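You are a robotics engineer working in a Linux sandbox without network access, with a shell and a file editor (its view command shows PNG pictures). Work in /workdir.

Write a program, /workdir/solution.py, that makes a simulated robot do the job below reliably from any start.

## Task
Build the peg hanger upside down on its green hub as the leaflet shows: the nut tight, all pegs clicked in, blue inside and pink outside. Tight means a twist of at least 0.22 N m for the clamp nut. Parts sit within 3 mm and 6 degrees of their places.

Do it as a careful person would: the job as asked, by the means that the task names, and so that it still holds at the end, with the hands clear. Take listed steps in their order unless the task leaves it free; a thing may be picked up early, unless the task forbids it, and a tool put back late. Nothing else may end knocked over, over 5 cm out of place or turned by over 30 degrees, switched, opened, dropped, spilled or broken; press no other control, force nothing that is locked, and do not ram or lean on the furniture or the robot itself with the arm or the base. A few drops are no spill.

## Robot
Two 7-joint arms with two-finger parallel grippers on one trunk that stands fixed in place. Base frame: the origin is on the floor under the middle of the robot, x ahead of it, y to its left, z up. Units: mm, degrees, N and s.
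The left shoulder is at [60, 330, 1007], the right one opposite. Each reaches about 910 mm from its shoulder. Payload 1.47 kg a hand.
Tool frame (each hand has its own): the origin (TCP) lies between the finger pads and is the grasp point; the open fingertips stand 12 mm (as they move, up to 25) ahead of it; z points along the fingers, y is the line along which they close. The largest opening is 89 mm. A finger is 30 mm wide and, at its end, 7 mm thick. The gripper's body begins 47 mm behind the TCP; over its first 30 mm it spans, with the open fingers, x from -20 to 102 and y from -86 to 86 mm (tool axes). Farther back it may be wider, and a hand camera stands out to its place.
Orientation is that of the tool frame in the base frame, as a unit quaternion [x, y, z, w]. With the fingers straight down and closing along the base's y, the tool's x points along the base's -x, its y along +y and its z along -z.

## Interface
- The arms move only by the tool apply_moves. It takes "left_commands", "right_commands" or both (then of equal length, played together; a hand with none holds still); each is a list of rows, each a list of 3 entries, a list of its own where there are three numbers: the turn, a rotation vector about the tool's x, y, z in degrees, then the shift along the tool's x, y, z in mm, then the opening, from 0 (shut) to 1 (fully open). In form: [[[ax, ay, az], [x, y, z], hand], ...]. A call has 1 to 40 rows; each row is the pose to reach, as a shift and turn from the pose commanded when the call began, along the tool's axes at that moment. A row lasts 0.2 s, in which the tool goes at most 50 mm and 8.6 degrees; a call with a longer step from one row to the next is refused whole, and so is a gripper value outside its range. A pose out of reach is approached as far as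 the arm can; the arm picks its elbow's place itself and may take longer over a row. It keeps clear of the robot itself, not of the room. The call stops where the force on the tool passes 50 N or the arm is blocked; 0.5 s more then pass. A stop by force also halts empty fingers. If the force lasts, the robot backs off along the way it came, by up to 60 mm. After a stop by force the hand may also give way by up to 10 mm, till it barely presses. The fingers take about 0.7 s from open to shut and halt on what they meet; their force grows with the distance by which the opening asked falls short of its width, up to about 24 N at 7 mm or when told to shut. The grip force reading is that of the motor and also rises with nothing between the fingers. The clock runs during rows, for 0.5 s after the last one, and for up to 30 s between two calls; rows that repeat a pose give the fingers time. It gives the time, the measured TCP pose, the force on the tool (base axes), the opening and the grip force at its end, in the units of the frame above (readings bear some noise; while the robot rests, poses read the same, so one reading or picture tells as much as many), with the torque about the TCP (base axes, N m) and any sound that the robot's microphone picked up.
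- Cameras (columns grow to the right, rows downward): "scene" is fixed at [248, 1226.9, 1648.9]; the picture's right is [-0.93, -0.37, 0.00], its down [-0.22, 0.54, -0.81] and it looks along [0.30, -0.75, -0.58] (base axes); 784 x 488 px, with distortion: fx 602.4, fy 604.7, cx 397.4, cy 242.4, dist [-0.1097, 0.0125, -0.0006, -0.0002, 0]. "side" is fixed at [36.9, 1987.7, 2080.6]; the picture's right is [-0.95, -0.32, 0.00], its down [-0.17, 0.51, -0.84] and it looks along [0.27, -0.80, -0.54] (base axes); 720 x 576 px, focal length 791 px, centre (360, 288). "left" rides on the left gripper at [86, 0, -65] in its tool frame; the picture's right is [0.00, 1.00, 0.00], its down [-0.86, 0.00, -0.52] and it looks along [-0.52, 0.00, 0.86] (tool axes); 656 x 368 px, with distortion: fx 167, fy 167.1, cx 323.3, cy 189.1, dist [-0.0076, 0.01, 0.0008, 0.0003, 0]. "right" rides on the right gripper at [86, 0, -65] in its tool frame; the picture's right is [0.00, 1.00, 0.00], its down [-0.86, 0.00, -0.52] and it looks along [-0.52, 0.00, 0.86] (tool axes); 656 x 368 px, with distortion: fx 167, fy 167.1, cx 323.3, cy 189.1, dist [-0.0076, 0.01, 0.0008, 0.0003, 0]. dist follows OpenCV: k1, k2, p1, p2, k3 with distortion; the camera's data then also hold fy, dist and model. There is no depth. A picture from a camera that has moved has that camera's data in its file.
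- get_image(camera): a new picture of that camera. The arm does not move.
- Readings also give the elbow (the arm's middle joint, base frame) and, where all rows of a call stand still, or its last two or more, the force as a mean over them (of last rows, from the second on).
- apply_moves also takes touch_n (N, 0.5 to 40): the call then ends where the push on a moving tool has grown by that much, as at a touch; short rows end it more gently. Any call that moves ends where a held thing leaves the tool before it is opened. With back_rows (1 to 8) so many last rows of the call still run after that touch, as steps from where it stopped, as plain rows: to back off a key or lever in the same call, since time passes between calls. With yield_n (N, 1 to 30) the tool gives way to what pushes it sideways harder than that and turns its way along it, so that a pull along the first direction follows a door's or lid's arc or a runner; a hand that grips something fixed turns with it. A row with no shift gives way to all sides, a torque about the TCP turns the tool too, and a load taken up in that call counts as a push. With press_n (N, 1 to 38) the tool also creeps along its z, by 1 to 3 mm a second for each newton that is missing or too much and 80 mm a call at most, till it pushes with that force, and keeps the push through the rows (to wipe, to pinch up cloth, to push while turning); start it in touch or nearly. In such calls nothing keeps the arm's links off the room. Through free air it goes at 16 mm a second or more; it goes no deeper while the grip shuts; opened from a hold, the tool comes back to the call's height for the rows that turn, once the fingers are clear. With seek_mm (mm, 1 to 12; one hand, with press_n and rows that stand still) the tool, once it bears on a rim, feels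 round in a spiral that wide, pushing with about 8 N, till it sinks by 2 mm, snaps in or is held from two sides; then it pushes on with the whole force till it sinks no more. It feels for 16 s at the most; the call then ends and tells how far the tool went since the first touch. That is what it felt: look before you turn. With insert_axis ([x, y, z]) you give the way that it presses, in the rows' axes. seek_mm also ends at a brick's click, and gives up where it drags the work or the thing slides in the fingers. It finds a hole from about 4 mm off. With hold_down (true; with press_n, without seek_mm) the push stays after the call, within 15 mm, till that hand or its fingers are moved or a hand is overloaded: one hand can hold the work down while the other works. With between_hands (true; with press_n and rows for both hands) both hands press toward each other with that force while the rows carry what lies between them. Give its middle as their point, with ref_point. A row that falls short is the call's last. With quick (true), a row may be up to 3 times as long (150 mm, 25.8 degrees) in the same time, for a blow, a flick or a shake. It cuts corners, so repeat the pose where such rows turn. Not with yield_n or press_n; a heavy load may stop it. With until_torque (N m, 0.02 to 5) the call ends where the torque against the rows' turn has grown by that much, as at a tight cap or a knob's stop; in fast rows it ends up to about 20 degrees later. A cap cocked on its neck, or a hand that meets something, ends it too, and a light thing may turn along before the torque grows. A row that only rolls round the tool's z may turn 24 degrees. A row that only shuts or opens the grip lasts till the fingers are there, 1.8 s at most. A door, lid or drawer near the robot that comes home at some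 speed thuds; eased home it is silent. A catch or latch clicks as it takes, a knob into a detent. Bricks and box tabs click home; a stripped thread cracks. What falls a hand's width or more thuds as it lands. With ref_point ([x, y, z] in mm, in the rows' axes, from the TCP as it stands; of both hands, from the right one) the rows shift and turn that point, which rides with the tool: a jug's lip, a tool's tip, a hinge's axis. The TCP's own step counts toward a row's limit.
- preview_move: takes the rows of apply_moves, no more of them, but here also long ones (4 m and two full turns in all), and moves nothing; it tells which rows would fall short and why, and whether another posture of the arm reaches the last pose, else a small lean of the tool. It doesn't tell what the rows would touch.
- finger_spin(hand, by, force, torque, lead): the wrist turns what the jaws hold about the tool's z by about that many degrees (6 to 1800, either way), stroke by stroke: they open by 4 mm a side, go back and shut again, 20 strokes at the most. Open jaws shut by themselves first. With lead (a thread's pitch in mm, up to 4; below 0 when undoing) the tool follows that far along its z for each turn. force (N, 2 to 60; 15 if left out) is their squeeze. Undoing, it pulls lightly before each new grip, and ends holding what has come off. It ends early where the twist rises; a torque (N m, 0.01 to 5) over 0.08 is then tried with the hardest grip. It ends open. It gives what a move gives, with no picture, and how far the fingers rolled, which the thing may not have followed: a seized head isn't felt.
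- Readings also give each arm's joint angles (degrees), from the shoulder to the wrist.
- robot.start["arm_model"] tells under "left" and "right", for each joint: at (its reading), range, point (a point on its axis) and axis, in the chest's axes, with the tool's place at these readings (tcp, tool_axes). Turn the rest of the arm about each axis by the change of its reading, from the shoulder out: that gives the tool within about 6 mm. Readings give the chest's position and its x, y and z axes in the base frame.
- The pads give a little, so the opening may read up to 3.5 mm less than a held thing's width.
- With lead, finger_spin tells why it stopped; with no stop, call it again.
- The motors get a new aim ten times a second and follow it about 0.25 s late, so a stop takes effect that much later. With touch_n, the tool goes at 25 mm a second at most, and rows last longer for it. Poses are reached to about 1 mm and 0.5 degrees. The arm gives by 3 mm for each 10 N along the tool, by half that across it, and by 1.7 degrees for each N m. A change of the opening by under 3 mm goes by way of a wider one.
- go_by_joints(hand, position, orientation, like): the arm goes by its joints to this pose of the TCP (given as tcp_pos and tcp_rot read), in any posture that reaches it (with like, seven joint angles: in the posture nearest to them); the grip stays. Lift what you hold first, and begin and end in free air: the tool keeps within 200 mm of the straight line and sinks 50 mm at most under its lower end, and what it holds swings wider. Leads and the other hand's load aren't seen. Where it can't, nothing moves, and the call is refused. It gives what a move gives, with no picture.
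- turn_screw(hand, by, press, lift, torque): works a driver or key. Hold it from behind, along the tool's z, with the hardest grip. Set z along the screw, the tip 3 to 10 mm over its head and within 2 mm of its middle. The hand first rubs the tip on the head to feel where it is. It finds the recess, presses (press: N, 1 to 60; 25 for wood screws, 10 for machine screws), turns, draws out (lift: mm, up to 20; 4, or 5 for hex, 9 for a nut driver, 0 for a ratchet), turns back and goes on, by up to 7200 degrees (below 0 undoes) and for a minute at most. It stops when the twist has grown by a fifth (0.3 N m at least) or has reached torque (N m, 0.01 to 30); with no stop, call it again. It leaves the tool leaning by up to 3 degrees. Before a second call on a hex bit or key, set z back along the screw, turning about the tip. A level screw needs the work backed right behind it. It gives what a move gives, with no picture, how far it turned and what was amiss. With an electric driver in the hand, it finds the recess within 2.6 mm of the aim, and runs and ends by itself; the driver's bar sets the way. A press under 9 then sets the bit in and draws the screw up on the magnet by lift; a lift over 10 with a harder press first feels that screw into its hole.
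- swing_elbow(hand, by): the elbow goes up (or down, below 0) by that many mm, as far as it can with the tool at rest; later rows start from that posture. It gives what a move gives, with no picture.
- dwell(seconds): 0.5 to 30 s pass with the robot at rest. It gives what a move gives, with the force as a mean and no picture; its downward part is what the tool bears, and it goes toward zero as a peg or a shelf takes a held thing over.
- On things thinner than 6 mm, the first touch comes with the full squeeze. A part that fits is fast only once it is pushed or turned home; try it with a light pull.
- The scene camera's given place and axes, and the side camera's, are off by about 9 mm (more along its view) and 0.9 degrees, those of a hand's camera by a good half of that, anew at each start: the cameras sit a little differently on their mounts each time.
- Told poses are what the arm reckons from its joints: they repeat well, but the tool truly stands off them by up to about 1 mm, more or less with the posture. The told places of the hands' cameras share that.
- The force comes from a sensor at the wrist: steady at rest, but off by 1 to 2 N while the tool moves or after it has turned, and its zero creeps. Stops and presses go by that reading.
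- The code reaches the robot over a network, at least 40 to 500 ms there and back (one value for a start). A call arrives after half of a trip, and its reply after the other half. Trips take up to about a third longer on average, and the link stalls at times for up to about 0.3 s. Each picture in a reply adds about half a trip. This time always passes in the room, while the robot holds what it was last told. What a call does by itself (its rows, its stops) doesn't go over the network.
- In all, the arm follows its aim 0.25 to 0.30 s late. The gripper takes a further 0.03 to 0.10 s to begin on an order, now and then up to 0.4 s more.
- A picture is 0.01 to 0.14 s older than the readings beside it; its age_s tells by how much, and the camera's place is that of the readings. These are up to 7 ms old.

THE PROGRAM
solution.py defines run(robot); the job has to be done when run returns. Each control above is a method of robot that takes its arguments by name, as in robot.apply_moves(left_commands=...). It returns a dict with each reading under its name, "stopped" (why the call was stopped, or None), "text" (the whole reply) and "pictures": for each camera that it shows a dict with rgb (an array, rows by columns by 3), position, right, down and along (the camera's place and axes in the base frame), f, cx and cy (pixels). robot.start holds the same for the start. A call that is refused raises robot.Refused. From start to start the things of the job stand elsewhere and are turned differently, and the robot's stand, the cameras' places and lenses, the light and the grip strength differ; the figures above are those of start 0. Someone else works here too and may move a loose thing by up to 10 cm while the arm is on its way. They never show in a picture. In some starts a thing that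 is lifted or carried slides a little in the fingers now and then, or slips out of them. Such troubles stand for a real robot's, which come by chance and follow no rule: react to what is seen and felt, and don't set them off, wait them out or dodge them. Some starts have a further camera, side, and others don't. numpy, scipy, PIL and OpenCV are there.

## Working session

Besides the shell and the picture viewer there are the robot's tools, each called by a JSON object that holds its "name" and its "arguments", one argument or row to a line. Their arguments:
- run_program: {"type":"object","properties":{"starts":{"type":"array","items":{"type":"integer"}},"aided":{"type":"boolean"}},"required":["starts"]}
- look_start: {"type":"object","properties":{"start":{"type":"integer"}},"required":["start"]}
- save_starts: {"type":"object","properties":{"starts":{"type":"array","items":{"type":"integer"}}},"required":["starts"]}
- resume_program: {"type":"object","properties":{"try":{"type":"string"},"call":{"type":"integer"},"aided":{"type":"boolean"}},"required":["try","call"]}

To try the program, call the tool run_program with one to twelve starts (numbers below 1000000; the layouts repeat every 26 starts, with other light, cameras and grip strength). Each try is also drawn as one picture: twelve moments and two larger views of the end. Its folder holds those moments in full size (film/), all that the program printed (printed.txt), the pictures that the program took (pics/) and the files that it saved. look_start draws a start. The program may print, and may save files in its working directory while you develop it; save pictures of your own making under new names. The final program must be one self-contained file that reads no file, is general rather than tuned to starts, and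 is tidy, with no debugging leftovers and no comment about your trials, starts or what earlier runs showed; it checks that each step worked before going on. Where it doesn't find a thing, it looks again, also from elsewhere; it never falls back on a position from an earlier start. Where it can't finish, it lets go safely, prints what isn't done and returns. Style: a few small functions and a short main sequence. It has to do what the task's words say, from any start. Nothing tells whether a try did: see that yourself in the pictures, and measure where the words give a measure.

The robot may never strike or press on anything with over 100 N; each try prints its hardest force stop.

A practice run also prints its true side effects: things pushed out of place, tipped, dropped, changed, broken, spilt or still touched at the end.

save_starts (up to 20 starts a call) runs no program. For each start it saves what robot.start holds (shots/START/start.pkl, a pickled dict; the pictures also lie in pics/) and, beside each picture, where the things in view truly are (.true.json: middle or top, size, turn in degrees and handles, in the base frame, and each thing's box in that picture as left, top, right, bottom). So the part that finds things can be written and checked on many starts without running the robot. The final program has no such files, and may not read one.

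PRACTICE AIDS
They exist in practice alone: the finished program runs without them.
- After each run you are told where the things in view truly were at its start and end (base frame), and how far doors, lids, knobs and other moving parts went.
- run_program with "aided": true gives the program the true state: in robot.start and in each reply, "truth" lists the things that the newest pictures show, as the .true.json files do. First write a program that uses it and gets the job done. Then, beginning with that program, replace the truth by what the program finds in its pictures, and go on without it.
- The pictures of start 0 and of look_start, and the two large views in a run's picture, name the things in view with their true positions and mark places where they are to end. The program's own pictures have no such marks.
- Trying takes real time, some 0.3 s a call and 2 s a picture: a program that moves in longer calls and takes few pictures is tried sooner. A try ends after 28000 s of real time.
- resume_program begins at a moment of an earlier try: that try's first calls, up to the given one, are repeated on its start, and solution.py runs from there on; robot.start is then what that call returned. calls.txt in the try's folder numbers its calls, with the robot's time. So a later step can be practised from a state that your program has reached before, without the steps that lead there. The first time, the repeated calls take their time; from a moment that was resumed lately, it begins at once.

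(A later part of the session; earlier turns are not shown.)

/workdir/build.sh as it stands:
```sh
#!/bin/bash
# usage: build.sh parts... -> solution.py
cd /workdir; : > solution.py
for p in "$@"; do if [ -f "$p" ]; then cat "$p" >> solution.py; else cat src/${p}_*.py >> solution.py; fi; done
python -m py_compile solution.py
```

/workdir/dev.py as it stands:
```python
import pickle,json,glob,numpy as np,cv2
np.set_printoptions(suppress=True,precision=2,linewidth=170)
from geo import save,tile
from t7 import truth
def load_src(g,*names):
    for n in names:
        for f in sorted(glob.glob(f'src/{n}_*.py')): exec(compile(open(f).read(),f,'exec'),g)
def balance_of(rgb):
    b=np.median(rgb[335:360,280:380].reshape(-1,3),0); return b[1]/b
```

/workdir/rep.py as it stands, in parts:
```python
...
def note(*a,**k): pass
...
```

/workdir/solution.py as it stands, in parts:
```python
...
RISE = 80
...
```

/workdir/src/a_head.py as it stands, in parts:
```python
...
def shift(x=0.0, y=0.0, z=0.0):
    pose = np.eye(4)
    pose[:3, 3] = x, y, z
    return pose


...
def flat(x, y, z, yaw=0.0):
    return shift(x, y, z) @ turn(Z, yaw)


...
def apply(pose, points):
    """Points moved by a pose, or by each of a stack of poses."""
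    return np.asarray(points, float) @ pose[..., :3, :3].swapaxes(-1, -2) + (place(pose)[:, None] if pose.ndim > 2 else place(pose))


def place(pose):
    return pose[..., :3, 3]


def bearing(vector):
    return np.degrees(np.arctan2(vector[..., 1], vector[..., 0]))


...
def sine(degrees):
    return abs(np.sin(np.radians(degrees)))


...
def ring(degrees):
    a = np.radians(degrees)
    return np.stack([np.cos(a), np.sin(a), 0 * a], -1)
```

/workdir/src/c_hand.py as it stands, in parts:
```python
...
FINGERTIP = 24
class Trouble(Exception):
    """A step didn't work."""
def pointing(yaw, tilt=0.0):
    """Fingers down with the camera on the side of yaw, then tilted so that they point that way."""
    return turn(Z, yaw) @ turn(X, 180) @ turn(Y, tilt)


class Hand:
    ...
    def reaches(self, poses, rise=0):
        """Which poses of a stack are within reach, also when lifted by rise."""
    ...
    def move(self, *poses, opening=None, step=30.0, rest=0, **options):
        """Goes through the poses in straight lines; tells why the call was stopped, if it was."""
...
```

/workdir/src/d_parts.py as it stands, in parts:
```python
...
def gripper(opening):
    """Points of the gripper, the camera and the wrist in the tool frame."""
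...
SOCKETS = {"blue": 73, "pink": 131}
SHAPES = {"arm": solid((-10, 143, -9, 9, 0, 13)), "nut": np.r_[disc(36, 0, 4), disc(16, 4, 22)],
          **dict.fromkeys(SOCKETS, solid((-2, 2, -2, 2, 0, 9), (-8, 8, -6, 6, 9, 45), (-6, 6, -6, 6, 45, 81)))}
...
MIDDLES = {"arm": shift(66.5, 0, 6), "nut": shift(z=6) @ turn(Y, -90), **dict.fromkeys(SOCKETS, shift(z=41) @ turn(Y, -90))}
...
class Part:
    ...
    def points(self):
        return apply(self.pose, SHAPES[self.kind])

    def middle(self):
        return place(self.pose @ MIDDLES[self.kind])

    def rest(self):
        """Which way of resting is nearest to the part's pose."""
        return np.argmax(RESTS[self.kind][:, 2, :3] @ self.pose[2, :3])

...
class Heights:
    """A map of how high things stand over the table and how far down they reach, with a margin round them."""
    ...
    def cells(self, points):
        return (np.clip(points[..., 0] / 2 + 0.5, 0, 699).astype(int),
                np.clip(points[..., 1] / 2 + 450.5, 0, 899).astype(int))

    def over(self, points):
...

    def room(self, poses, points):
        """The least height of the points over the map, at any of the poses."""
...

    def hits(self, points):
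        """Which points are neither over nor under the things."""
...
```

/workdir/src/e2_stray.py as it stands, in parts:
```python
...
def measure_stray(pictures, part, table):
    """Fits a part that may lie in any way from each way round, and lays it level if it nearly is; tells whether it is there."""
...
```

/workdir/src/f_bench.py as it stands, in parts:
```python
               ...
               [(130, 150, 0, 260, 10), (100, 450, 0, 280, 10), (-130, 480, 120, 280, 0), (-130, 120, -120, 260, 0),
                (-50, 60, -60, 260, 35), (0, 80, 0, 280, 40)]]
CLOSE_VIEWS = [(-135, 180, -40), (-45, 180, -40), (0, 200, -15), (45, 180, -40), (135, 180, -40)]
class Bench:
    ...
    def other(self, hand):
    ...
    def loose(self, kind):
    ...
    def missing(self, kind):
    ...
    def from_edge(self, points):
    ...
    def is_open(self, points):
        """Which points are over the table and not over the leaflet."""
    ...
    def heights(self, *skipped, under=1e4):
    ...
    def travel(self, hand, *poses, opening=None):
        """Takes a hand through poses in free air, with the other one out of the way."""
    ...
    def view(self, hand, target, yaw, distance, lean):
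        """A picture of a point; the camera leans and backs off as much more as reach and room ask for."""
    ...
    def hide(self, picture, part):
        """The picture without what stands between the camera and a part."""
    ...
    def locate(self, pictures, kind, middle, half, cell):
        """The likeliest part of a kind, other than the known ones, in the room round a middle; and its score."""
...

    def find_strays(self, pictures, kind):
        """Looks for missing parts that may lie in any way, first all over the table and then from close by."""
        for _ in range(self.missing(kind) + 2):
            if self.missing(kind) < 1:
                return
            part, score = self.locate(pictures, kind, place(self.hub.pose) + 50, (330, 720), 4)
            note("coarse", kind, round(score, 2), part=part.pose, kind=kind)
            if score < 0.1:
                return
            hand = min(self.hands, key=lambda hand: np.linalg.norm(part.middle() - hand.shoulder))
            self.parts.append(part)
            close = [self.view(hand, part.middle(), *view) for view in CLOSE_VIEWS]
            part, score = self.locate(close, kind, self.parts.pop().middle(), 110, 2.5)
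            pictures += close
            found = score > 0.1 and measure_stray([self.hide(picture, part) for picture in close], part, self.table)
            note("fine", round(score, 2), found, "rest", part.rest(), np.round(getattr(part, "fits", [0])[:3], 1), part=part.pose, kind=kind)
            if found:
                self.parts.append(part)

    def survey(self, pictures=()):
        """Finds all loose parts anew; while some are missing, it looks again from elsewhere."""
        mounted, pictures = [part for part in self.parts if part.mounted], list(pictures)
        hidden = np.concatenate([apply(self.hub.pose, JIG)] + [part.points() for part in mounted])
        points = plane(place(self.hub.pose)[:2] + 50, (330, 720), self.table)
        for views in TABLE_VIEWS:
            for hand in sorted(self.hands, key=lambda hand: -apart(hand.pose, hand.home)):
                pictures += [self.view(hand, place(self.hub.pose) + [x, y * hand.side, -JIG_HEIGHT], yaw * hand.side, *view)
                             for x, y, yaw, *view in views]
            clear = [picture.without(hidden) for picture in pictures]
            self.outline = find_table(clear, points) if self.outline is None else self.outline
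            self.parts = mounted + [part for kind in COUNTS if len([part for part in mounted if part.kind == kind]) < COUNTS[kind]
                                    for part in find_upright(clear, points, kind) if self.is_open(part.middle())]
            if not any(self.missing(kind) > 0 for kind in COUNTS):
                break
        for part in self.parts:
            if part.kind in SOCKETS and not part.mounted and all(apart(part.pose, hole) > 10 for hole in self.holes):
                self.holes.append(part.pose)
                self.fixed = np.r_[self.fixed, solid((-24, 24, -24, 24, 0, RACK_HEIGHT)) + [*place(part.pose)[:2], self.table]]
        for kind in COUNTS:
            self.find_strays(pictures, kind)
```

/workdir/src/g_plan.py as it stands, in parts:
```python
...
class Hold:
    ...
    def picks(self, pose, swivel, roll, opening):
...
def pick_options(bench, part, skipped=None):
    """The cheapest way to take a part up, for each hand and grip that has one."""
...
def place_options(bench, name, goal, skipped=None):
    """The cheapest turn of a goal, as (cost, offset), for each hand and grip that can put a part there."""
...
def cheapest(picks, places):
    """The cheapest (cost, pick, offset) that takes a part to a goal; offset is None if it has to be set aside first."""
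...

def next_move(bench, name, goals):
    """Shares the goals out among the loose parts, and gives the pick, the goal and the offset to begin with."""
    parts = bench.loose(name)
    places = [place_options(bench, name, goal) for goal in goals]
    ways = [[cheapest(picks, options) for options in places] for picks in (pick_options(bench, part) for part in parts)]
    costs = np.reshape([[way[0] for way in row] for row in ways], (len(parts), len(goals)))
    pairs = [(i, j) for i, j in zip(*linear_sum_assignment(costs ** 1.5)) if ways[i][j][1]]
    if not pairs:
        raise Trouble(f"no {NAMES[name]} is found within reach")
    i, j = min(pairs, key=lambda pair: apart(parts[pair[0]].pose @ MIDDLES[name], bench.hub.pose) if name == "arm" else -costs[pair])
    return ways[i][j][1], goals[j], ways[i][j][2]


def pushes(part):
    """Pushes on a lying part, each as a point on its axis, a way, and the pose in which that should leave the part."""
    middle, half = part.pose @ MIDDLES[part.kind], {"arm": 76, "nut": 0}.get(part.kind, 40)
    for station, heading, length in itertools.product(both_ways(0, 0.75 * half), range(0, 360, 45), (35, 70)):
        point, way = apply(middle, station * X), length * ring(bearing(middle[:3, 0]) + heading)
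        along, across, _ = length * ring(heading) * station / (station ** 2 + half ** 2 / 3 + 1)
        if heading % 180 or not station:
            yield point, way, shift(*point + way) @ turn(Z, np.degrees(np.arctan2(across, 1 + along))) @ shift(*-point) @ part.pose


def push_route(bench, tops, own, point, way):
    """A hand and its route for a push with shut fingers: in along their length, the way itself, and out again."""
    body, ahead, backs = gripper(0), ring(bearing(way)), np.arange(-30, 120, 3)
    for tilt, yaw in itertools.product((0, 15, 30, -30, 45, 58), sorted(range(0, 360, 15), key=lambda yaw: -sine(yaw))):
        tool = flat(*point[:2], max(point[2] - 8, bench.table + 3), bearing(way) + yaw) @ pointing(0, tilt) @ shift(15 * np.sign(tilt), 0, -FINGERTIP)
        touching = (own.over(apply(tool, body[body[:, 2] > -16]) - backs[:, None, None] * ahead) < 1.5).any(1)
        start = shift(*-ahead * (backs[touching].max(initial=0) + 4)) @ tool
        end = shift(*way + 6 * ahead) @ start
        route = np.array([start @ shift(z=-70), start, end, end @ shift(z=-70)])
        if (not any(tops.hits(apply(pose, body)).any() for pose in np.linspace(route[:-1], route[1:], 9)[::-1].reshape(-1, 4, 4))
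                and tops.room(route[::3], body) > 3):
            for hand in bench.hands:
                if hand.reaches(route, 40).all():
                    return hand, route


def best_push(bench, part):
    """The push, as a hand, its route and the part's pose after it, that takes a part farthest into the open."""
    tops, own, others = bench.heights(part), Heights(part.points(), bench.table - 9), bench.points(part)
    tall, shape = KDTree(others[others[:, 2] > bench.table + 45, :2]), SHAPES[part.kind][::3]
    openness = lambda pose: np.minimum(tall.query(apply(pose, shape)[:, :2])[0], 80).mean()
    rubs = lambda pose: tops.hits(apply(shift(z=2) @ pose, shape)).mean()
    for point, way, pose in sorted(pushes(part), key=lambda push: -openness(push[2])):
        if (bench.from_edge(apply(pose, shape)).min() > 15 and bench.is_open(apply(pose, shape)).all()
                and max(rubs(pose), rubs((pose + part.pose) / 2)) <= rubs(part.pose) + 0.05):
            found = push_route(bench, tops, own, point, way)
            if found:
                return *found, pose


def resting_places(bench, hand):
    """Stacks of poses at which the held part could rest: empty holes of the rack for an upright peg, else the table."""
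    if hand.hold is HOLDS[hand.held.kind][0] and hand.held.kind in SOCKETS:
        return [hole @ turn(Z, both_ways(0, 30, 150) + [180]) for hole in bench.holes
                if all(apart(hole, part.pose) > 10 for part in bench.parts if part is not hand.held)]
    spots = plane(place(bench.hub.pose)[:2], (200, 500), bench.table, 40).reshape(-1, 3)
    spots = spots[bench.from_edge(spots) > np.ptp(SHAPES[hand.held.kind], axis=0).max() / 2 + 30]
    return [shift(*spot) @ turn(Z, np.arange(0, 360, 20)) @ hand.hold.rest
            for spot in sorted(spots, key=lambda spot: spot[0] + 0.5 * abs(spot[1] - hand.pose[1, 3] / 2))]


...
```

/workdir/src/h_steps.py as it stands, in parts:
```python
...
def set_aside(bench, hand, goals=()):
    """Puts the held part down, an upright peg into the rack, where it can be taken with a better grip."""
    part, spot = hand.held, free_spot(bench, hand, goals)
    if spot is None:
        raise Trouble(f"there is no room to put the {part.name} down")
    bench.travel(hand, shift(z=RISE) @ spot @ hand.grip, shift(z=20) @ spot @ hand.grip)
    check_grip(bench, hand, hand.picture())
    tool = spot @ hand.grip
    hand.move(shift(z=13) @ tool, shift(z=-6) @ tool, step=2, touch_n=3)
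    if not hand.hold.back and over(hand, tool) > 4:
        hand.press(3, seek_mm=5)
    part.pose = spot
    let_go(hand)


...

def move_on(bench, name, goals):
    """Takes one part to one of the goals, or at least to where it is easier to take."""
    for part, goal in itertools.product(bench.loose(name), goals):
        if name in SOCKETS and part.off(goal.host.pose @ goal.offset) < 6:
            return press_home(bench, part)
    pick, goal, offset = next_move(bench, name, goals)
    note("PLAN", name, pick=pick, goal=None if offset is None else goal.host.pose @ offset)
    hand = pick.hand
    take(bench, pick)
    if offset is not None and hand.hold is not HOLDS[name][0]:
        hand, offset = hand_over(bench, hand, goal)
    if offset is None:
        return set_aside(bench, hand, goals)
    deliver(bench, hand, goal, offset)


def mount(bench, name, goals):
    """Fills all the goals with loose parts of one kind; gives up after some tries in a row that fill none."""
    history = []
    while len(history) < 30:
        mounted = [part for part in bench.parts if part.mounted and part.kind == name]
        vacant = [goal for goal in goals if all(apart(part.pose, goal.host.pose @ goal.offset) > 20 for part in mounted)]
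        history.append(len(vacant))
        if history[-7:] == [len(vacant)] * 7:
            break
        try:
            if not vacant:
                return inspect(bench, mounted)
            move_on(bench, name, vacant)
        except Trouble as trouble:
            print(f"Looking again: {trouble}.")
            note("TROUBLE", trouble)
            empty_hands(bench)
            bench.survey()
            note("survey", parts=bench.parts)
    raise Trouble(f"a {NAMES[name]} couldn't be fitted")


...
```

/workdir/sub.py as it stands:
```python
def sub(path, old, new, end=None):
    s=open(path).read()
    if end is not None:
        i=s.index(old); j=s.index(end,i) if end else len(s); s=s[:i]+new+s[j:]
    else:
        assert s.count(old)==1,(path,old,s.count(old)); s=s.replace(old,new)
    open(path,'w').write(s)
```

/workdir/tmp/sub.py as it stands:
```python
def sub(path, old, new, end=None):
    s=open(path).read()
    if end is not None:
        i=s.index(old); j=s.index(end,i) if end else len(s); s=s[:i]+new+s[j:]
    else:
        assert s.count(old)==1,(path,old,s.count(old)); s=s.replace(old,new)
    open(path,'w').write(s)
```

```bash
cd /workdir && cat t59.py t60.py; ls runs 2>/dev/null | tail -5; ls
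```

```text
# nudge planner dry run: real drop places + random ones; predicted outcomes with noise
from t22 import *
from t50 import case
rng=np.random.default_rng(int(sys.argv[2])); N=int(sys.argv[3]); ok=bad=0
for s in range(N):
    s=int(rng.integers(26)); kind=rng.choice(sys.argv[1].split()); b,part,goals=case(s,kind,rng); t=time.time()
    if b.from_edge(part.middle())<10: continue
    line=f'{s} {kind} r{part.rest()} {(part.middle()-place(b.hub.pose))[:2].round().astype(int).tolist()} y{bearing((part.pose@MIDDLES[kind])[:3,0]):.0f}'
    for k in range(5):
        picks=pick_options(b,part)
        if picks: line+=f' PICK {min(p.cost for p in picks.values()):.0f}'; break
        r=best_push(b,part)
        if not r: line+=' STUCK'; break
        hand,route,pose=r; line+=f' |{hand.name[0]} t{np.degrees(np.arcsin(route[0][2,0])):.0f}'
        part.pose=pose; part.pose=about(shift(*part.middle()),flat(*rng.normal(0,4,2),0,rng.normal(0,8)))@pose
        line+=f'>{(part.middle()-place(b.hub.pose))[:2].round().astype(int).tolist()}'
    good='PICK' in line; ok+=good; bad+=not good
    if k or not good: print(line,f'{time.time()-t:.0f}s',flush=True)
print(ok,bad)
# where can a shut fingertip get to near the jig?
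from t22 import *
from geo import save,tile
ims=[]
body=gripper(0); tips=block(-15,15,-7,7,24,24)
def orient(spins):
    out=[]
    for lean,toward,spin in itertools.product((0,20,35,48,58,64),range(0,360,12),spins):
        if not lean and spin: continue
        tool=pointing(toward,lean)@turn(Z,spin); p=apply(tool,tips); low=p[p[:,2]<p[:,2].min()+1].mean(0); tool=shift(*-low)@tool
        if apply(tool,body)[:,2].min()>-1: out.append(tool)
    return np.array(out)
for s,m in ((int(sys.argv[1]),0),(int(sys.argv[1]),5)):
    b=bench_of(s); hub=b.hub.pose; arms=[p for p in b.parts if p.kind=='arm']
    for p,k in zip(arms,SPOKES): p.pose=hub@k@shift(PIN_RADIUS)
    b.loose('nut')[0].pose=hub@shift(z=12)
    for p,a in list(zip(b.loose('blue'),arms))[:m]: p.pose=a.pose@shift(73,0,5)
    tops=b.heights(); G=plane(place(hub)[:2]+[0,-50],(200,260),723,10); im=np.zeros(G.shape[:2]+(3,),np.uint8)
    for ch,O in ((0,orient([0,180])),(1,orient(range(0,360,30)))):
        B=apply(O,body); coarse=B[:,::17]
        for idx in np.ndindex(G.shape[:2]):
            c=np.flatnonzero(~tops.hits(coarse+G[idx]).any(1)); 
            if len(c)>len(O)*.4: im[idx][ch]=200; continue
            c=c[~tops.hits(B[c]+G[idx]).any(1)]
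            if len(c) and any(h.reaches(shift(*G[idx])@O[c[::len(c)//30+1]]).any() for h in b.hands): im[idx][ch]=200
    im[...,2]=255*(tops.over(G)<0); ims.append(cv2.resize(im[::-1,::-1],None,fx=9,fy=9,interpolation=cv2.INTER_NEAREST)); print(place(hub))
save(f'tmp/r{sys.argv[1]}.png',np.hstack(ims))
027_start9
028_start3
029_start3
030_start3
031_start3
__pycache__
build.sh
dev.py
geo.py
kin.py
lib0.py
mkstate.py
mont.py
off.py
old
pics
rep.py
runs
shots
solution.py
src
start0
sub.py
t1.py
t10.py
t11.py
t12.py
t13.py
t14.py
t15.py
t16.py
t17.py
t18.py
t19.py
t2.py
t20.py
t21.py
t22.py
t23.py
t24.py
t25.py
t26.py
t27.py
t28.py
t29.py
t3.py
t30.py
t31.py
t32.py
t33.py
t34.py
t35.py
t36.py
t37.py
t38.py
t39.py
t4.py
t40.py
t41.py
t42.py
t43.py
t44.py
t45.py
t46.py
t47.py
t48.py
t49.py
t5.py
t50.py
t51.py
t52.py
t53.py
t54.py
t55.py
t56.py
t57.py
t58.py
t59.py
t6.py
t60.py
t7.py
t8.py
t9.py
tmp
```

```bash
cd /workdir && cat t50.py t22.py; ls runs | sed 's/_start.*//' | uniq -c | tail -15
```

```text
# planner dry run for strays: random lying parts between pick place and goal
from t22 import *
import t22
def case(s,kind,rng):
    b=bench_of(s); hub=b.hub.pose
    arms=[p for p in b.parts if p.kind=='arm']; n=5 if kind!='arm' else rng.integers(5)
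    for p,k in list(zip(arms,SPOKES[rng.permutation(5)]))[:n]: p.pose=hub@k@shift(PIN_RADIUS); p.mounted=True
    if kind in SOCKETS:
        p=b.loose('nut')[0]; p.pose=hub@shift(z=12); p.mounted=True
        for c in SOCKETS:
            m=5 if c!=kind and kind=='pink' else rng.integers(5) if c==kind else 0
            for p,a in list(zip(b.loose(c),arms))[:m]: p.pose=a.pose@shift(SOCKETS[c],0,5); p.mounted=True
    part=b.loose(kind)[-1]; goals=[g for g in goals_of(b,kind) if all(apart(p.pose,g.host.pose@g.offset)>20 for p in b.parts if p.mounted and p.kind==kind)]
    others=b.points(part); tree=KDTree(others); src=part.middle()
    for _ in range(200):
        g=goals[rng.integers(len(goals))]; f=rng.uniform(0,1); c=src*(1-f)+place(g.host.pose@g.offset)*f+rng.normal(0,45,3)
        part.pose=flat(c[0],c[1],720,rng.uniform(0,360))@RESTS[kind][rng.integers(int(kind!='arm'),len(RESTS[kind]))]
        if tree.query(part.points())[0].min()>3: break
    return b,part,goals
if __name__=='__main__':
  rng=np.random.default_rng(int(sys.argv[2]))
  for s in range(int(sys.argv[3])):
    s=s%26; kind=rng.choice(sys.argv[1].split()); b,part,goals=case(s,kind,rng); t=time.time()
    line=f'{s} {kind} rest{part.rest()} {(part.middle()-place(b.hub.pose))[:2].round()} g{len(goals)}'
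    for _ in range(3):
        picks=pick_options(b,part); ways=[cheapest(picks,place_options(b,kind,g)) for g in goals]; j=int(np.argmin([w[0] for w in ways])); cost,pick,off=ways[j]
        if pick is None: line+=' NOPICK'; break
        line+=' '+desc(pick); h=pick.hand; h.held,h.hold,h.grip,h.pose,h.width=part,pick.hold,pick.grip,pick.route[-1],pick.hold.width; rest=part.rest(); part.pose=h.pose@inv(h.grip)
        if off is None:
            p=free_spot(b,h,goals); h.held=None
            if p is None: line+=' NOSPOT'; break
            part.pose=p; line+=f'>{(part.middle()-place(b.hub.pose))[:2].round()}'; continue
        if rest:
            try: k,off=taking_over(b,h,goals[j])
            except Trouble: line+=' NOTAKE'; break
            m=k.route[0]@inv(k.grip); line+=f' => {desc(k)[:7]} at {place(k.route[0]).round()} z {k.route[0][:3,2].round(1)} {(m@h.grip)[:3,2].round(1)}'
        break
    print(line,f'{time.time()-t:.0f}s',flush=True)
# offline dry run of the planner on true layouts
from dev import *
load_src(globals(),'a','b','c','d','e','e2','f','g')
import time,sys
COL='blue blue pink blue blue blue pink pink pink pink'.split()  # by (x, y): near first, right row first
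COL=['blue','blue','pink','pink','blue','blue','blue','pink','pink','pink']
def bench_of(s):
    class R: start=pickle.load(open(f'shots/{s}/start.pkl','rb'))
    R.start.setdefault('stopped',None); R.start.setdefault('text','')
    b=Bench(R); th,h=truth(s); hub=flat(h[0]+.5,h[1],793.5); b.hub,b.table=Part('hub',hub),720.
    for t in th:
        c=t['centre']
        if t['name']=='hanger arm': b.parts.append(Part('arm',flat(c[0],c[1],720,t['yaw'])@shift(-66.5)))
        if t['name']=='clamp nut': b.parts.append(Part('nut',flat(c[0],c[1],720)))
    pg=sorted({tuple(t['centre'][:2]) for t in th if t['name']=='swivel peg'}); rc=place(hub)[:2]-[14.5,315]
    for k,(dx,dy) in enumerate(itertools.product(range(-96,97,48),(-30,30))): b.parts.append(Part(COL[k],flat(rc[0]+dx,rc[1]+dy,727)))
    pad=solid((-24,24,-24,24,0,16))
    b.fixed=np.concatenate([apply(hub,JIG)]+[pad+[*place(p.pose)[:2],720] for p in b.parts if p.kind in SOCKETS])
    x,y=place(hub)[:2]; b.outline=ConvexHull([[x-220,y-620],[x+450,y-620],[x+450,y+680],[x-220,y+680]]).equations; b.tall=np.zeros((0,3)); b.holes=[p.pose for p in b.parts if p.kind in SOCKETS]
    return b
def goals_of(b,name):
    if name=='arm': return [Goal(b.hub,k@shift(PIN_RADIUS),[(0,0)]) for k in SPOKES]
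    if name=='nut': return [Goal(b.hub,shift(z=12),[(abs(y)/90,y) for y in range(-180,180,15)])]
    return [Goal(p,shift(SOCKETS[name],0,5.5),[(abs(y)/3,y+h) for y in both_ways(0,20,45,70) for h in(0,180)]) for p in b.parts if p.kind=='arm']
def desc(pick):
    k=pick.hold; g=pick.grip; f=g@shift(z=k.back); tilt=np.degrees(np.arccos(np.clip(-(k.rest@g)[2,2],-1,1)))
    d=unscrew(pick.route[0]@inv(pick.part.pose@g))[3:]; ex=apart(pick.route[1],pick.route[2])
    return f"{pick.hand.name[0]}{f[0 if pick.part.kind=='arm' else 2,3]:.0f}"+(f"t{tilt:.0f}" if tilt>1 else '')+(f"w{d[2]:.0f}" if abs(d[2])>5 and pick.part.kind!='nut' else '')+(f"r{np.hypot(*d[:2]):.0f}" if np.hypot(*d[:2])>1 else '')+(f"x{ex:.0f}" if ex else '')
if __name__=='__main__':
  for s in map(int,sys.argv[1:]):
    b=bench_of(s); t=time.time(); line=f'{s} {place(b.hub.pose)[:2].round()}'
    for name in COUNTS:
        goals=goals_of(b,name); line+=' |'
        for _ in range(9):
            if not goals: break
            try: pick,goal,off=next_move(b,name,goals)
            except Trouble as e: line+=' FAIL'; break
            line+=' '+desc(pick); h=pick.hand
            if off is None:
                h.held,h.grip,h.pose=pick.part,pick.grip,pick.route[-1]; pick.part.pose=h.pose@inv(h.grip); p=free_spot(b,h,goals); h.held=None
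                if p is None: line+='NOSPOT'; break
                pick.part.pose=p; line+=f'>{(place(p)-place(b.hub.pose))[:2].round()}'
            else:
                pick.part.pose=goal.host.pose@off; pick.part.mounted=True; goals=[g for g in goals if g is not goal]
                y=abs((bearing(off[:3,0])+90)%180-90)
                if name in SOCKETS and y>1: line+=f'y{y:.0f}'
    print(line,f'{time.time()-t:.0f}s',flush=True)
      1 017
      2 018
      1 019
     12 020
      8 021
      1 022
      1 023
      1 024
      1 025
      1 026
     12 027
      1 028
      1 029
      1 030
      1 031
```

```bash
cd /workdir && export OMP_NUM_THREADS=1 && python - <<'E'
from sub import sub
sub('src/g_plan.py','def push_route(bench','''def push_route(bench, tops, own, point, way):
    """A hand and its route for a push with shut fingers: in along their length, the way itself, and out again."""
    def is_free(start, end):
        return not any(tops.hits(apply(pose, body)).any() for pose in np.linspace(end, start, 9))

    def backed_out(pose):
        return next((out for out in pose @ shift(z=-1) ** 0 @ np.array([shift(z=-way) for way in (30, 60, 100, 150)])
                     if tops.room(out, body) > 3 and own.room(out, body) > 3), None)

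    body, ahead, backs = gripper(0), ring(bearing(way)), np.arange(-30, 120, 3)
    for tilt, yaw in itertools.product((0, 15, 30, -30, 45, 55, 63), sorted(range(0, 360, 15), key=lambda yaw: -sine(yaw))):
        tool = flat(*point[:2], max(point[2] - 8, bench.table + 3), bearing(way) + yaw) @ pointing(0, tilt) @ shift(15 * np.sign(tilt), 0, -FINGERTIP)
        touching = (own.over(apply(tool, body[body[:, 2] > -16]) - backs[:, None, None] * ahead) < 1.5).any(1)
        start = shift(*-ahead * (backs[touching].max(initial=0) + 4)) @ tool
        end = shift(*way + 6 * ahead) @ start
        if is_free(start, end):
            route = [backed_out(start), start, end, backed_out(end)]
            if route[0] is not None and route[3] is not None and is_free(*route[:2]) and is_free(*route[2:]):
                for hand in bench.hands:
                    if hand.reaches(route, 40).all():
                        return hand, np.array(route)


def best_push(bench, part):
    """The push, as a hand, its route and the part's pose after it, that takes a part farthest into the open."""
    tops, own, shape = bench.heights(part), Heights(part.points(), bench.table - 9), SHAPES[part.kind][::3]
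    tall = ndimage.gaussian_filter((tops.tops > bench.table + 45).astype(np.float32), 25)
    crowding = lambda pose: tall[tops.cells(apply(pose, shape))].mean()
    rubs = lambda pose: tops.hits(apply(shift(z=2) @ pose, shape)).mean()
    for point, way, pose in sorted(pushes(part), key=lambda push: crowding(push[2])):
        if (crowding(pose) < 0.96 * crowding(part.pose) and bench.from_edge(apply(pose, shape)).min() > 15 and bench.is_open(apply(pose, shape)).all()
                and max(rubs(pose), rubs((pose + part.pose) / 2)) <= rubs(part.pose) + 0.05):
            found = push_route(bench, tops, own, point, way)
            if found:
                return *found, pose


''','def resting_places(')
sub('src/g_plan.py','pose @ shift(z=-1) ** 0 @ np.array([shift(z=-way) for way in (30, 60, 100, 150)])','(pose @ shift(z=-way) for way in (30, 60, 100, 150))')
sub('src/g_plan.py','range(0, 360, 45), (35, 70))','range(0, 360, 45), (20, 40, 70))')
E
sed -n '/^def push_route/,/^def resting_places/p' src/g_plan.py | head -50; (timeout 500 python t59.py "blue pink" 1 40 > tmp/o1.txt 2>&1 &) ; timeout 500 python t59.py "arm nut" 2 40 > tmp/o2.txt 2>&1; sleep 20; cat tmp/o1.txt tmp/o2.txt
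```

```text
def push_route(bench, tops, own, point, way):
    """A hand and its route for a push with shut fingers: in along their length, the way itself, and out again."""
    def is_free(start, end):
        return not any(tops.hits(apply(pose, body)).any() for pose in np.linspace(end, start, 9))

    def backed_out(pose):
        return next((out for out in (pose @ shift(z=-way) for way in (30, 60, 100, 150))
                     if tops.room(out, body) > 3 and own.room(out, body) > 3), None)

    body, ahead, backs = gripper(0), ring(bearing(way)), np.arange(-30, 120, 3)
    for tilt, yaw in itertools.product((0, 15, 30, -30, 45, 55, 63), sorted(range(0, 360, 15), key=lambda yaw: -sine(yaw))):
        tool = flat(*point[:2], max(point[2] - 8, bench.table + 3), bearing(way) + yaw) @ pointing(0, tilt) @ shift(15 * np.sign(tilt), 0, -FINGERTIP)
        touching = (own.over(apply(tool, body[body[:, 2] > -16]) - backs[:, None, None] * ahead) < 1.5).any(1)
        start = shift(*-ahead * (backs[touching].max(initial=0) + 4)) @ tool
        end = shift(*way + 6 * ahead) @ start
        if is_free(start, end):
            route = [backed_out(start), start, end, backed_out(end)]
            if route[0] is not None and route[3] is not None and is_free(*route[:2]) and is_free(*route[2:]):
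                for hand in bench.hands:
                    if hand.reaches(route, 40).all():
                        return hand, np.array(route)


def best_push(bench, part):
    """The push, as a hand, its route and the part's pose after it, that takes a part farthest into the open."""
    tops, own, shape = bench.heights(part), Heights(part.points(), bench.table - 9), SHAPES[part.kind][::3]
    tall = ndimage.gaussian_filter((tops.tops > bench.table + 45).astype(np.float32), 25)
    crowding = lambda pose: tall[tops.cells(apply(pose, shape))].mean()
    rubs = lambda pose: tops.hits(apply(shift(z=2) @ pose, shape)).mean()
    for point, way, pose in sorted(pushes(part), key=lambda push: crowding(push[2])):
        if (crowding(pose) < 0.96 * crowding(part.pose) and bench.from_edge(apply(pose, shape)).min() > 15 and bench.is_open(apply(pose, shape)).all()
                and max(rubs(pose), rubs((pose + part.pose) / 2)) <= rubs(part.pose) + 0.05):
            found = push_route(bench, tops, own, point, way)
            if found:
                return *found, pose


def resting_places(bench, hand):
25 blue r4 [104, -104] y165 STUCK 8s
4 blue r2 [36, -57] y-128 STUCK 5s
18 blue r2 [-23, -66] y-62 STUCK 6s
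19 blue r2 [-71, -42] y-68 STUCK 5s
2 pink r3 [36, -47] y72 STUCK 5s
24 blue r4 [16, 77] y-102 |l t55>[26, 87] |l t63>[35, 99] |l t63>[52, 98] STUCK 17s
12 blue r4 [64, -102] y154 STUCK 5s
18 pink r2 [-77, 60] y104 |l t63>[-100, 54] |l t63>[-77, 91] |l t-30>[-110, 108] |r t63>[-107, 151] PICK 3 13s
25 blue r2 [-74, 44] y157 |l t55>[-89, 60] |l t63>[-115, 62] STUCK 11s
23 blue r3 [32, -104] y-33 |l t63>[52, -95] STUCK 8s
4 nut r1 [-87, -56] y78 |l t63>[-73, -85] STUCK 4s
24 nut r1 [75, 23] y-137 STUCK 2s
4 nut r1 [-99, -12] y70 STUCK 2s
4 arm r0 [60, 84] y-103 STUCK 6s
12 nut r1 [-61, -80] y-10 STUCK 2s
14 arm r0 [42, -44] y83 STUCK 7s
8 nut r1 [-88, -6] y-40 STUCK 2s
12 nut r1 [20, -76] y51 STUCK 2s
17 nut r1 [212, -22] y-114 |r t45>[245, -8] |r t45>[265, 25] PICK 13 6s
20 arm r0 [47, 109] y-134 |l t63>[72, 109] PICK 11 7s
10 nut r1 [-55, -89] y98 STUCK 2s
13 arm r2 [0, 65] y9 STUCK 5s
4 nut r1 [-92, -45] y76 |l t55>[-68, -81] |r t55>[-89, -80] |l t30>[-77, -100] STUCK 8s
2 arm r3 [21, 76] y40 STUCK 5s
28 12
```

```bash
cd /workdir && export OMP_NUM_THREADS=1 && python - <<'E'
from sub import sub
sub('src/g_plan.py','def push_route(bench','''def push_route(bench, tops, own, point, way):
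    """A hand and its route for a push with shut fingers: in along their length, and then the way itself."""
    def is_free(start, end):
        return not any(tops.hits(apply(pose, body)).any() for pose in np.linspace(end, start, 9))

    body, ahead, backs = gripper(0), ring(bearing(way)), np.arange(-30, 120, 3)
    for tilt, yaw in itertools.product((0, 15, 30, -30, 45, 55, 63), sorted(range(0, 360, 15), key=lambda yaw: -sine(yaw))):
        tool = flat(*point[:2], max(point[2] - 8, bench.table + 3), bearing(way) + yaw) @ pointing(0, tilt) @ shift(15 * np.sign(tilt), 0, -FINGERTIP)
        touching = (own.over(apply(tool, body[body[:, 2] > -16]) - backs[:, None, None] * ahead) < 1.5).any(1)
        start = shift(*-ahead * (backs[touching].max(initial=0) + 4)) @ tool
        for back, hand in itertools.product((30, 60, 100, 150) if is_free(start, shift(*way + 6 * ahead) @ start) else (), bench.hands):
            route = np.array([start @ shift(z=-back), start, shift(*way + 6 * ahead) @ start])
            if min(tops.room(route[0], body), own.room(route[0], body)) > 3 and is_free(*route[:2]) and hand.reaches(route, 40).all():
                return hand, route


''','def best_push(')
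sub('src/g_plan.py','''def next_move(bench, name, goals):
    """Shares the goals out among the loose parts, and gives the pick, the goal and the offset to begin with."""
    parts = bench.loose(name)
    places = [place_options(bench, name, goal) for goal in goals]
    ways = [[cheapest(picks, options) for options in places] for picks in (pick_options(bench, part) for part in parts)]
''','''def next_move(bench, name, picks, goals):
    """Shares the goals out among the loose parts, and gives the pick, the goal and the offset to begin with."""
    parts, places = list(picks), [place_options(bench, name, goal) for goal in goals]
    ways = [[cheapest(picks[part], options) for options in places] for part in parts]
''')
sub('src/h_steps.py','''    pick, goal, offset = next_move(bench, name, goals)
''','''    picks = {part: pick_options(bench, part) for part in bench.loose(name)}
    for part in picks:
        push = not picks[part] and (part.rest() or name not in SOCKETS) and best_push(bench, part)
        if push:
            return nudge(bench, part, *push)
    pick, goal, offset = next_move(bench, name, picks, goals)
''')
sub('src/h_steps.py','def move_on(bench','''def nudge(bench, part, hand, route, pose):
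    """Pushes a part that the fingers can't get round into the open, and finds it again."""
    note("NUDGE", part.kind, part.middle(), place(pose @ MIDDLES[part.kind]), hand.name, route[1][:3, 2], place(route[0]), place(route[1]), place(route[2]))
    hand.move(opening=0)
    bench.travel(hand, shift(z=40) @ route[0], route[0])
    if not hand.move(route[1], step=5, touch_n=4):
        hand.move(route[2], step=5, touch_n=10)
        hand.move(route[1], step=10)
    hand.move(route[0], step=10)
    part.pose = pose
    bench.parts.remove(part)
    if not bench.look_closer(part, []):
        raise Trouble(f"the {part.name} isn't where it was pushed")


def move_on(bench''')
sub('src/h_steps.py','history[-7:] == [len(vacant)] * 7','history[-9:] == [len(vacant)] * 9')
sub('src/f_bench.py','    def find_strays(self','''    def look_closer(self, guess, pictures):
        """Finds a part that may lie in any way from close by, and adds it to the known ones; the new views join the pictures."""
        hand = min(self.hands, key=lambda hand: np.linalg.norm(guess.middle() - hand.shoulder))
        self.parts.append(guess)
        close = [self.view(hand, guess.middle(), *view) for view in CLOSE_VIEWS]
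        pictures += close
        part, score = self.locate(close, guess.kind, self.parts.pop().middle(), 110, 2.5)
        found = (score > 0.1 and measure_stray([self.hide(picture, part) for picture in close], part, self.table)
                 and all(np.linalg.norm(part.middle() - other.middle()) > 9 for other in self.parts))
        note("fine", round(score, 2), found, "rest", part.rest(), np.round(getattr(part, "fits", [0])[:3], 1), part=part.pose, kind=part.kind)
        self.parts += [part] * bool(found)
        return found

    def find_strays(self, pictures, kind):
        """Looks all over the table for missing parts that may lie in any way."""
        for _ in range(self.missing(kind) + 2):
            if self.missing(kind) < 1:
                return
            guess, score = self.locate(pictures, kind, place(self.hub.pose) + 50, (330, 720), 4)
            note("coarse", kind, round(score, 2), part=guess.pose, kind=kind)
            if score < 0.1:
                return
            self.look_closer(guess, pictures)

''','    def survey(')
sub('src/f_bench.py','''                (-50, 60, -60, 260, 35), (0, 80, 0, 280, 40)]]''','''                (-50, 60, -60, 260, 35), (0, 80, 0, 280, 40), (0, 0, 135, 240, -50), (0, 0, 65, 240, -50)]]''')
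sub('t22.py','next_move(b,name,goals)','next_move(b,name,pk,goals)')
sub('t22.py',"            if not goals: break\n","            if not goals: break\n            pk={p:pick_options(b,p) for p in b.loose(name)}\n            if not all(pk.values()): line+=' BLOCKED'\n")
E
sed -n '/def look_closer/,/def survey/p' src/f_bench.py | tail -8; (timeout 550 python t22.py 0 1 2 3 4 5 6 7 8 9 10 11 12 > tmp/o1.txt 2>&1 &) ; timeout 550 python t22.py 13 14 15 16 17 18 19 20 21 22 23 24 25 > tmp/o2.txt 2>&1; sleep 15; cat tmp/o1.txt tmp/o2.txt
```

```text
                return
            guess, score = self.locate(pictures, kind, place(self.hub.pose) + 50, (330, 720), 4)
            note("coarse", kind, round(score, 2), part=guess.pose, kind=kind)
            if score < 0.1:
                return
            self.look_closer(guess, pictures)

    def survey(self, pictures=()):
0 [642. 100.] | l102x20 l52 l52 l52 l52 | l6 | l54t16 l54 r54 r54 r54 | l54t24 l54t8 r54 r54 r54 18s
Traceback (most recent call last):
  File "/workdir/t22.py", line 42, in <module>
    h.held,h.grip,h.pose=pick.part,pick.grip,pick.route[-1]; pick.part.pose=h.pose@inv(h.grip); p=free_spot(b,h,goals); h.held=None
                                                                                                  ~~~~~~~~~^^^^^^^^^^^
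  File "src/g_plan.py", line 195, in free_spot
    margin, lift = (20, 2) if hand.hold.back else (0, STEM + 1)
                              ^^^^^^^^^^^^^^
AttributeError: 'NoneType' object has no attribute 'back'
```

```bash
cd /workdir && export OMP_NUM_THREADS=1 && sed -i 's/h.held,h.grip,h.pose=pick.part,pick.grip,pick.route\[-1\]; pick.part.pose/h.held,h.hold,h.grip,h.pose=pick.part,pick.hold,pick.grip,pick.route[-1]; pick.part.pose/' t22.py; (timeout 550 python t22.py 1 2 3 4 5 6 7 8 9 10 11 12 > tmp/o1.txt 2>&1 &) ; timeout 550 python t22.py 13 14 15 16 17 18 19 20 21 22 23 24 25 > tmp/o2.txt 2>&1; sleep 5; cat tmp/o1.txt tmp/o2.txt
```

```text
1 [642.  50.] | l52x20 l42t12 l52t12 l52 l52 | l6 | r54t24 l54t8 r54 r54 r54 | l54t48 l54t24 r54 r54 r54 35s
2 [542.   0.] | l82 l52 l52 l52 l52 | l6 | r54 r54 r54 r54 r54 | r54t8 r54t8 r54 r54 r54 22s
3 [442.  50.] | l52r5x20 l72 r52 l52 l52t12 | l6 | l54 l54 r54 l54 r54 | l54 l54 l54 r54 r54 28s
4 [642.   0.] | l62t12 r62 l42t12 l52 l52t24 | l6 | r54t16 r54t16 r54 r54 r54 | r54t32 r54t32 r54 r544 [642.  5 [542. 100.] | l52 l52x20 l52 l52 l52 | l6 | l54 l54 r54 l54 r54 | l54 l54 r54 r54 r54 47s
6 [492.   0.] | l82t12x20 l52 l52 l52 l52 | l6 | r54 l54 r54 r54 r54 | r54 r54 r54 r54 r54 35s
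7 [692.   0.] | l52t24 l52r10 l52 l52t48w34r3 l52t24 | l12t20x20>[-120.  180.] l6 | r54t32 r54t32 r54 r54 r54 | r72t48 r72t48 r54t8 r54 r54 30s
8 [542.  50.] | l52 l62 l52 l52 l52 | l6 | r54 l54 r54 r54 r54 | r54t16 r54 l54 r54 r54 17s
9 [642. 150.] | l52 l52 l52 l52 l52 | l14t30>[-120.  180.] l6 | r54t24 l54t8 l54 l54 r54 | l54t24 r54t16 l54t8 l54 r54 21s
10 [592. -50.] | l42t12x20 r62t12 l52t24 l52 l52 | l6 | r54 r54 r54 r54 r54 | r54t16 r54t8 r54 r54 r54 21s
11 [692.   0.] | l102r10x119 l52t12 l52 l52t36w-30 l52t24 | r6 | r54t32 r54t32 r54 r54 r54 | r72t48 r72t48 r54t8 r54 r54 25s
12 [642.  50.] | l142t58w15x40 l52t12x40 l52 l52 l52 | l6 | r54t24 l54t8 r54 r54 r54 | l54t48 l54t24 r54 r54 r54 26s
13 [642. 150.] | l52 l52 l52 l52 l52 | r6>[-120. -180.] l6 | r54t24 l54t8 l54 l54 r54 | l54t24 r54t16 l54t8 l54 r54 27s
14 [642. -50.] | r52 l52t24 l52 l52 l52 | l12t20>[-120.  180.] l6 | r54t8 r54t8 r54 r54 r54 | r54t24 r54t24 r54 r54 r54 24s
15 [642. -50.] | l62t24x20 l42t24 l52 l52 l52t12 | r6 | r54t8 r54t8 r54 r54 r54 | r54t24 r54t24 r54 r54 r54 27s
16 [642.  50.] | l132t58x40 l42 l52 l52 l52 | l6 | r54t24 l54t8 r54 r54 r54 | l54t48 l54t24 r54 r54 r54 28s
17 [592.   0.] | l62 l52 l52 l52 l52 | r12t20>[-120. -180.] l6 | r54t8 r54t8 r54 r54 r54 | r54t16 r54t16 r54 r54 r54 28s
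18 [592. 150.] | l52 l52 l52 l52 l52t12 | l6 | l54 l54 r54 l54 r54 | l54t8 l54 l54 r54 r54 24s
19 [542.   0.] | l72 l52 l42 l52 l52 | r9t10>[-120. -180.] l6 | r54 r54 r54 r54 r54 | r54t8 r54t8 r54 r54 r54 30s
20 [692. 100.] | l72 l72x40 l52t12 l52t36w-33r4 l52t12 | l6 | r54t16y20 l62t32 l54t24 l54t8 r54 | r54t24y20 r54t16y20 l62t40 l54t24 r54 37s
21 [442.  50.] | r102t12r10x20 l52 l52 l52 l52 | l6 | l54 l54 r54 l54 r54 | l54 l54 l54 r54 r54 17s
22 [692. -50.] | r62t24 l42x40 l52t24 r52t24 l52 | r6 | r54t24 r54t24 r54 r54 r54 | r62t40 r54t32 r54t8 r54 r54 20s
23 [642.  50.] | l52r5 l42 l52 l52 l52 | l16t40x20>[-120.  180.] l6 | r54t24 l54t8 r54 r54 r54 | l54t48 l54t24 r54 r54 r54 22s
24 [642.   0.] | l52 l52t12 l52t12 l52 l52 | r6 | r54t16 r54t16 r54 r54 r54 | r54t32 r54t32 r54 r54 r54 21s
25 [692.   0.] | l62r5x40 l12t12x60>[-68. 285.] r92t12 l52 l52 l52t24 | r6 | r54t32 r54t32 r54 r54 r54 | r72t48 r72t48 r54t8 r54 r54 29s
```

```bash
cd /workdir && python - <<'E'
from sub import sub
sub('src/h_steps.py','''    bench.travel(hand, shift(z=RISE) @ spot @ hand.grip, shift(z=20) @ spot @ hand.grip)
''','''    bench.travel(hand, shift(z=RISE) @ spot @ hand.grip)
    hand.move(shift(z=20) @ spot @ hand.grip, step=5, touch_n=8)
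''')
E
./build.sh a b c d e e2 f g h tmp/spy.py && python -m pyflakes solution.py 2>/dev/null | head; ls -d runs/027*
```

```text
runs/027_start0
runs/027_start1
runs/027_start11
runs/027_start12
runs/027_start16
runs/027_start2
runs/027_start20
runs/027_start22
runs/027_start23
runs/027_start3
runs/027_start7
runs/027_start9
```

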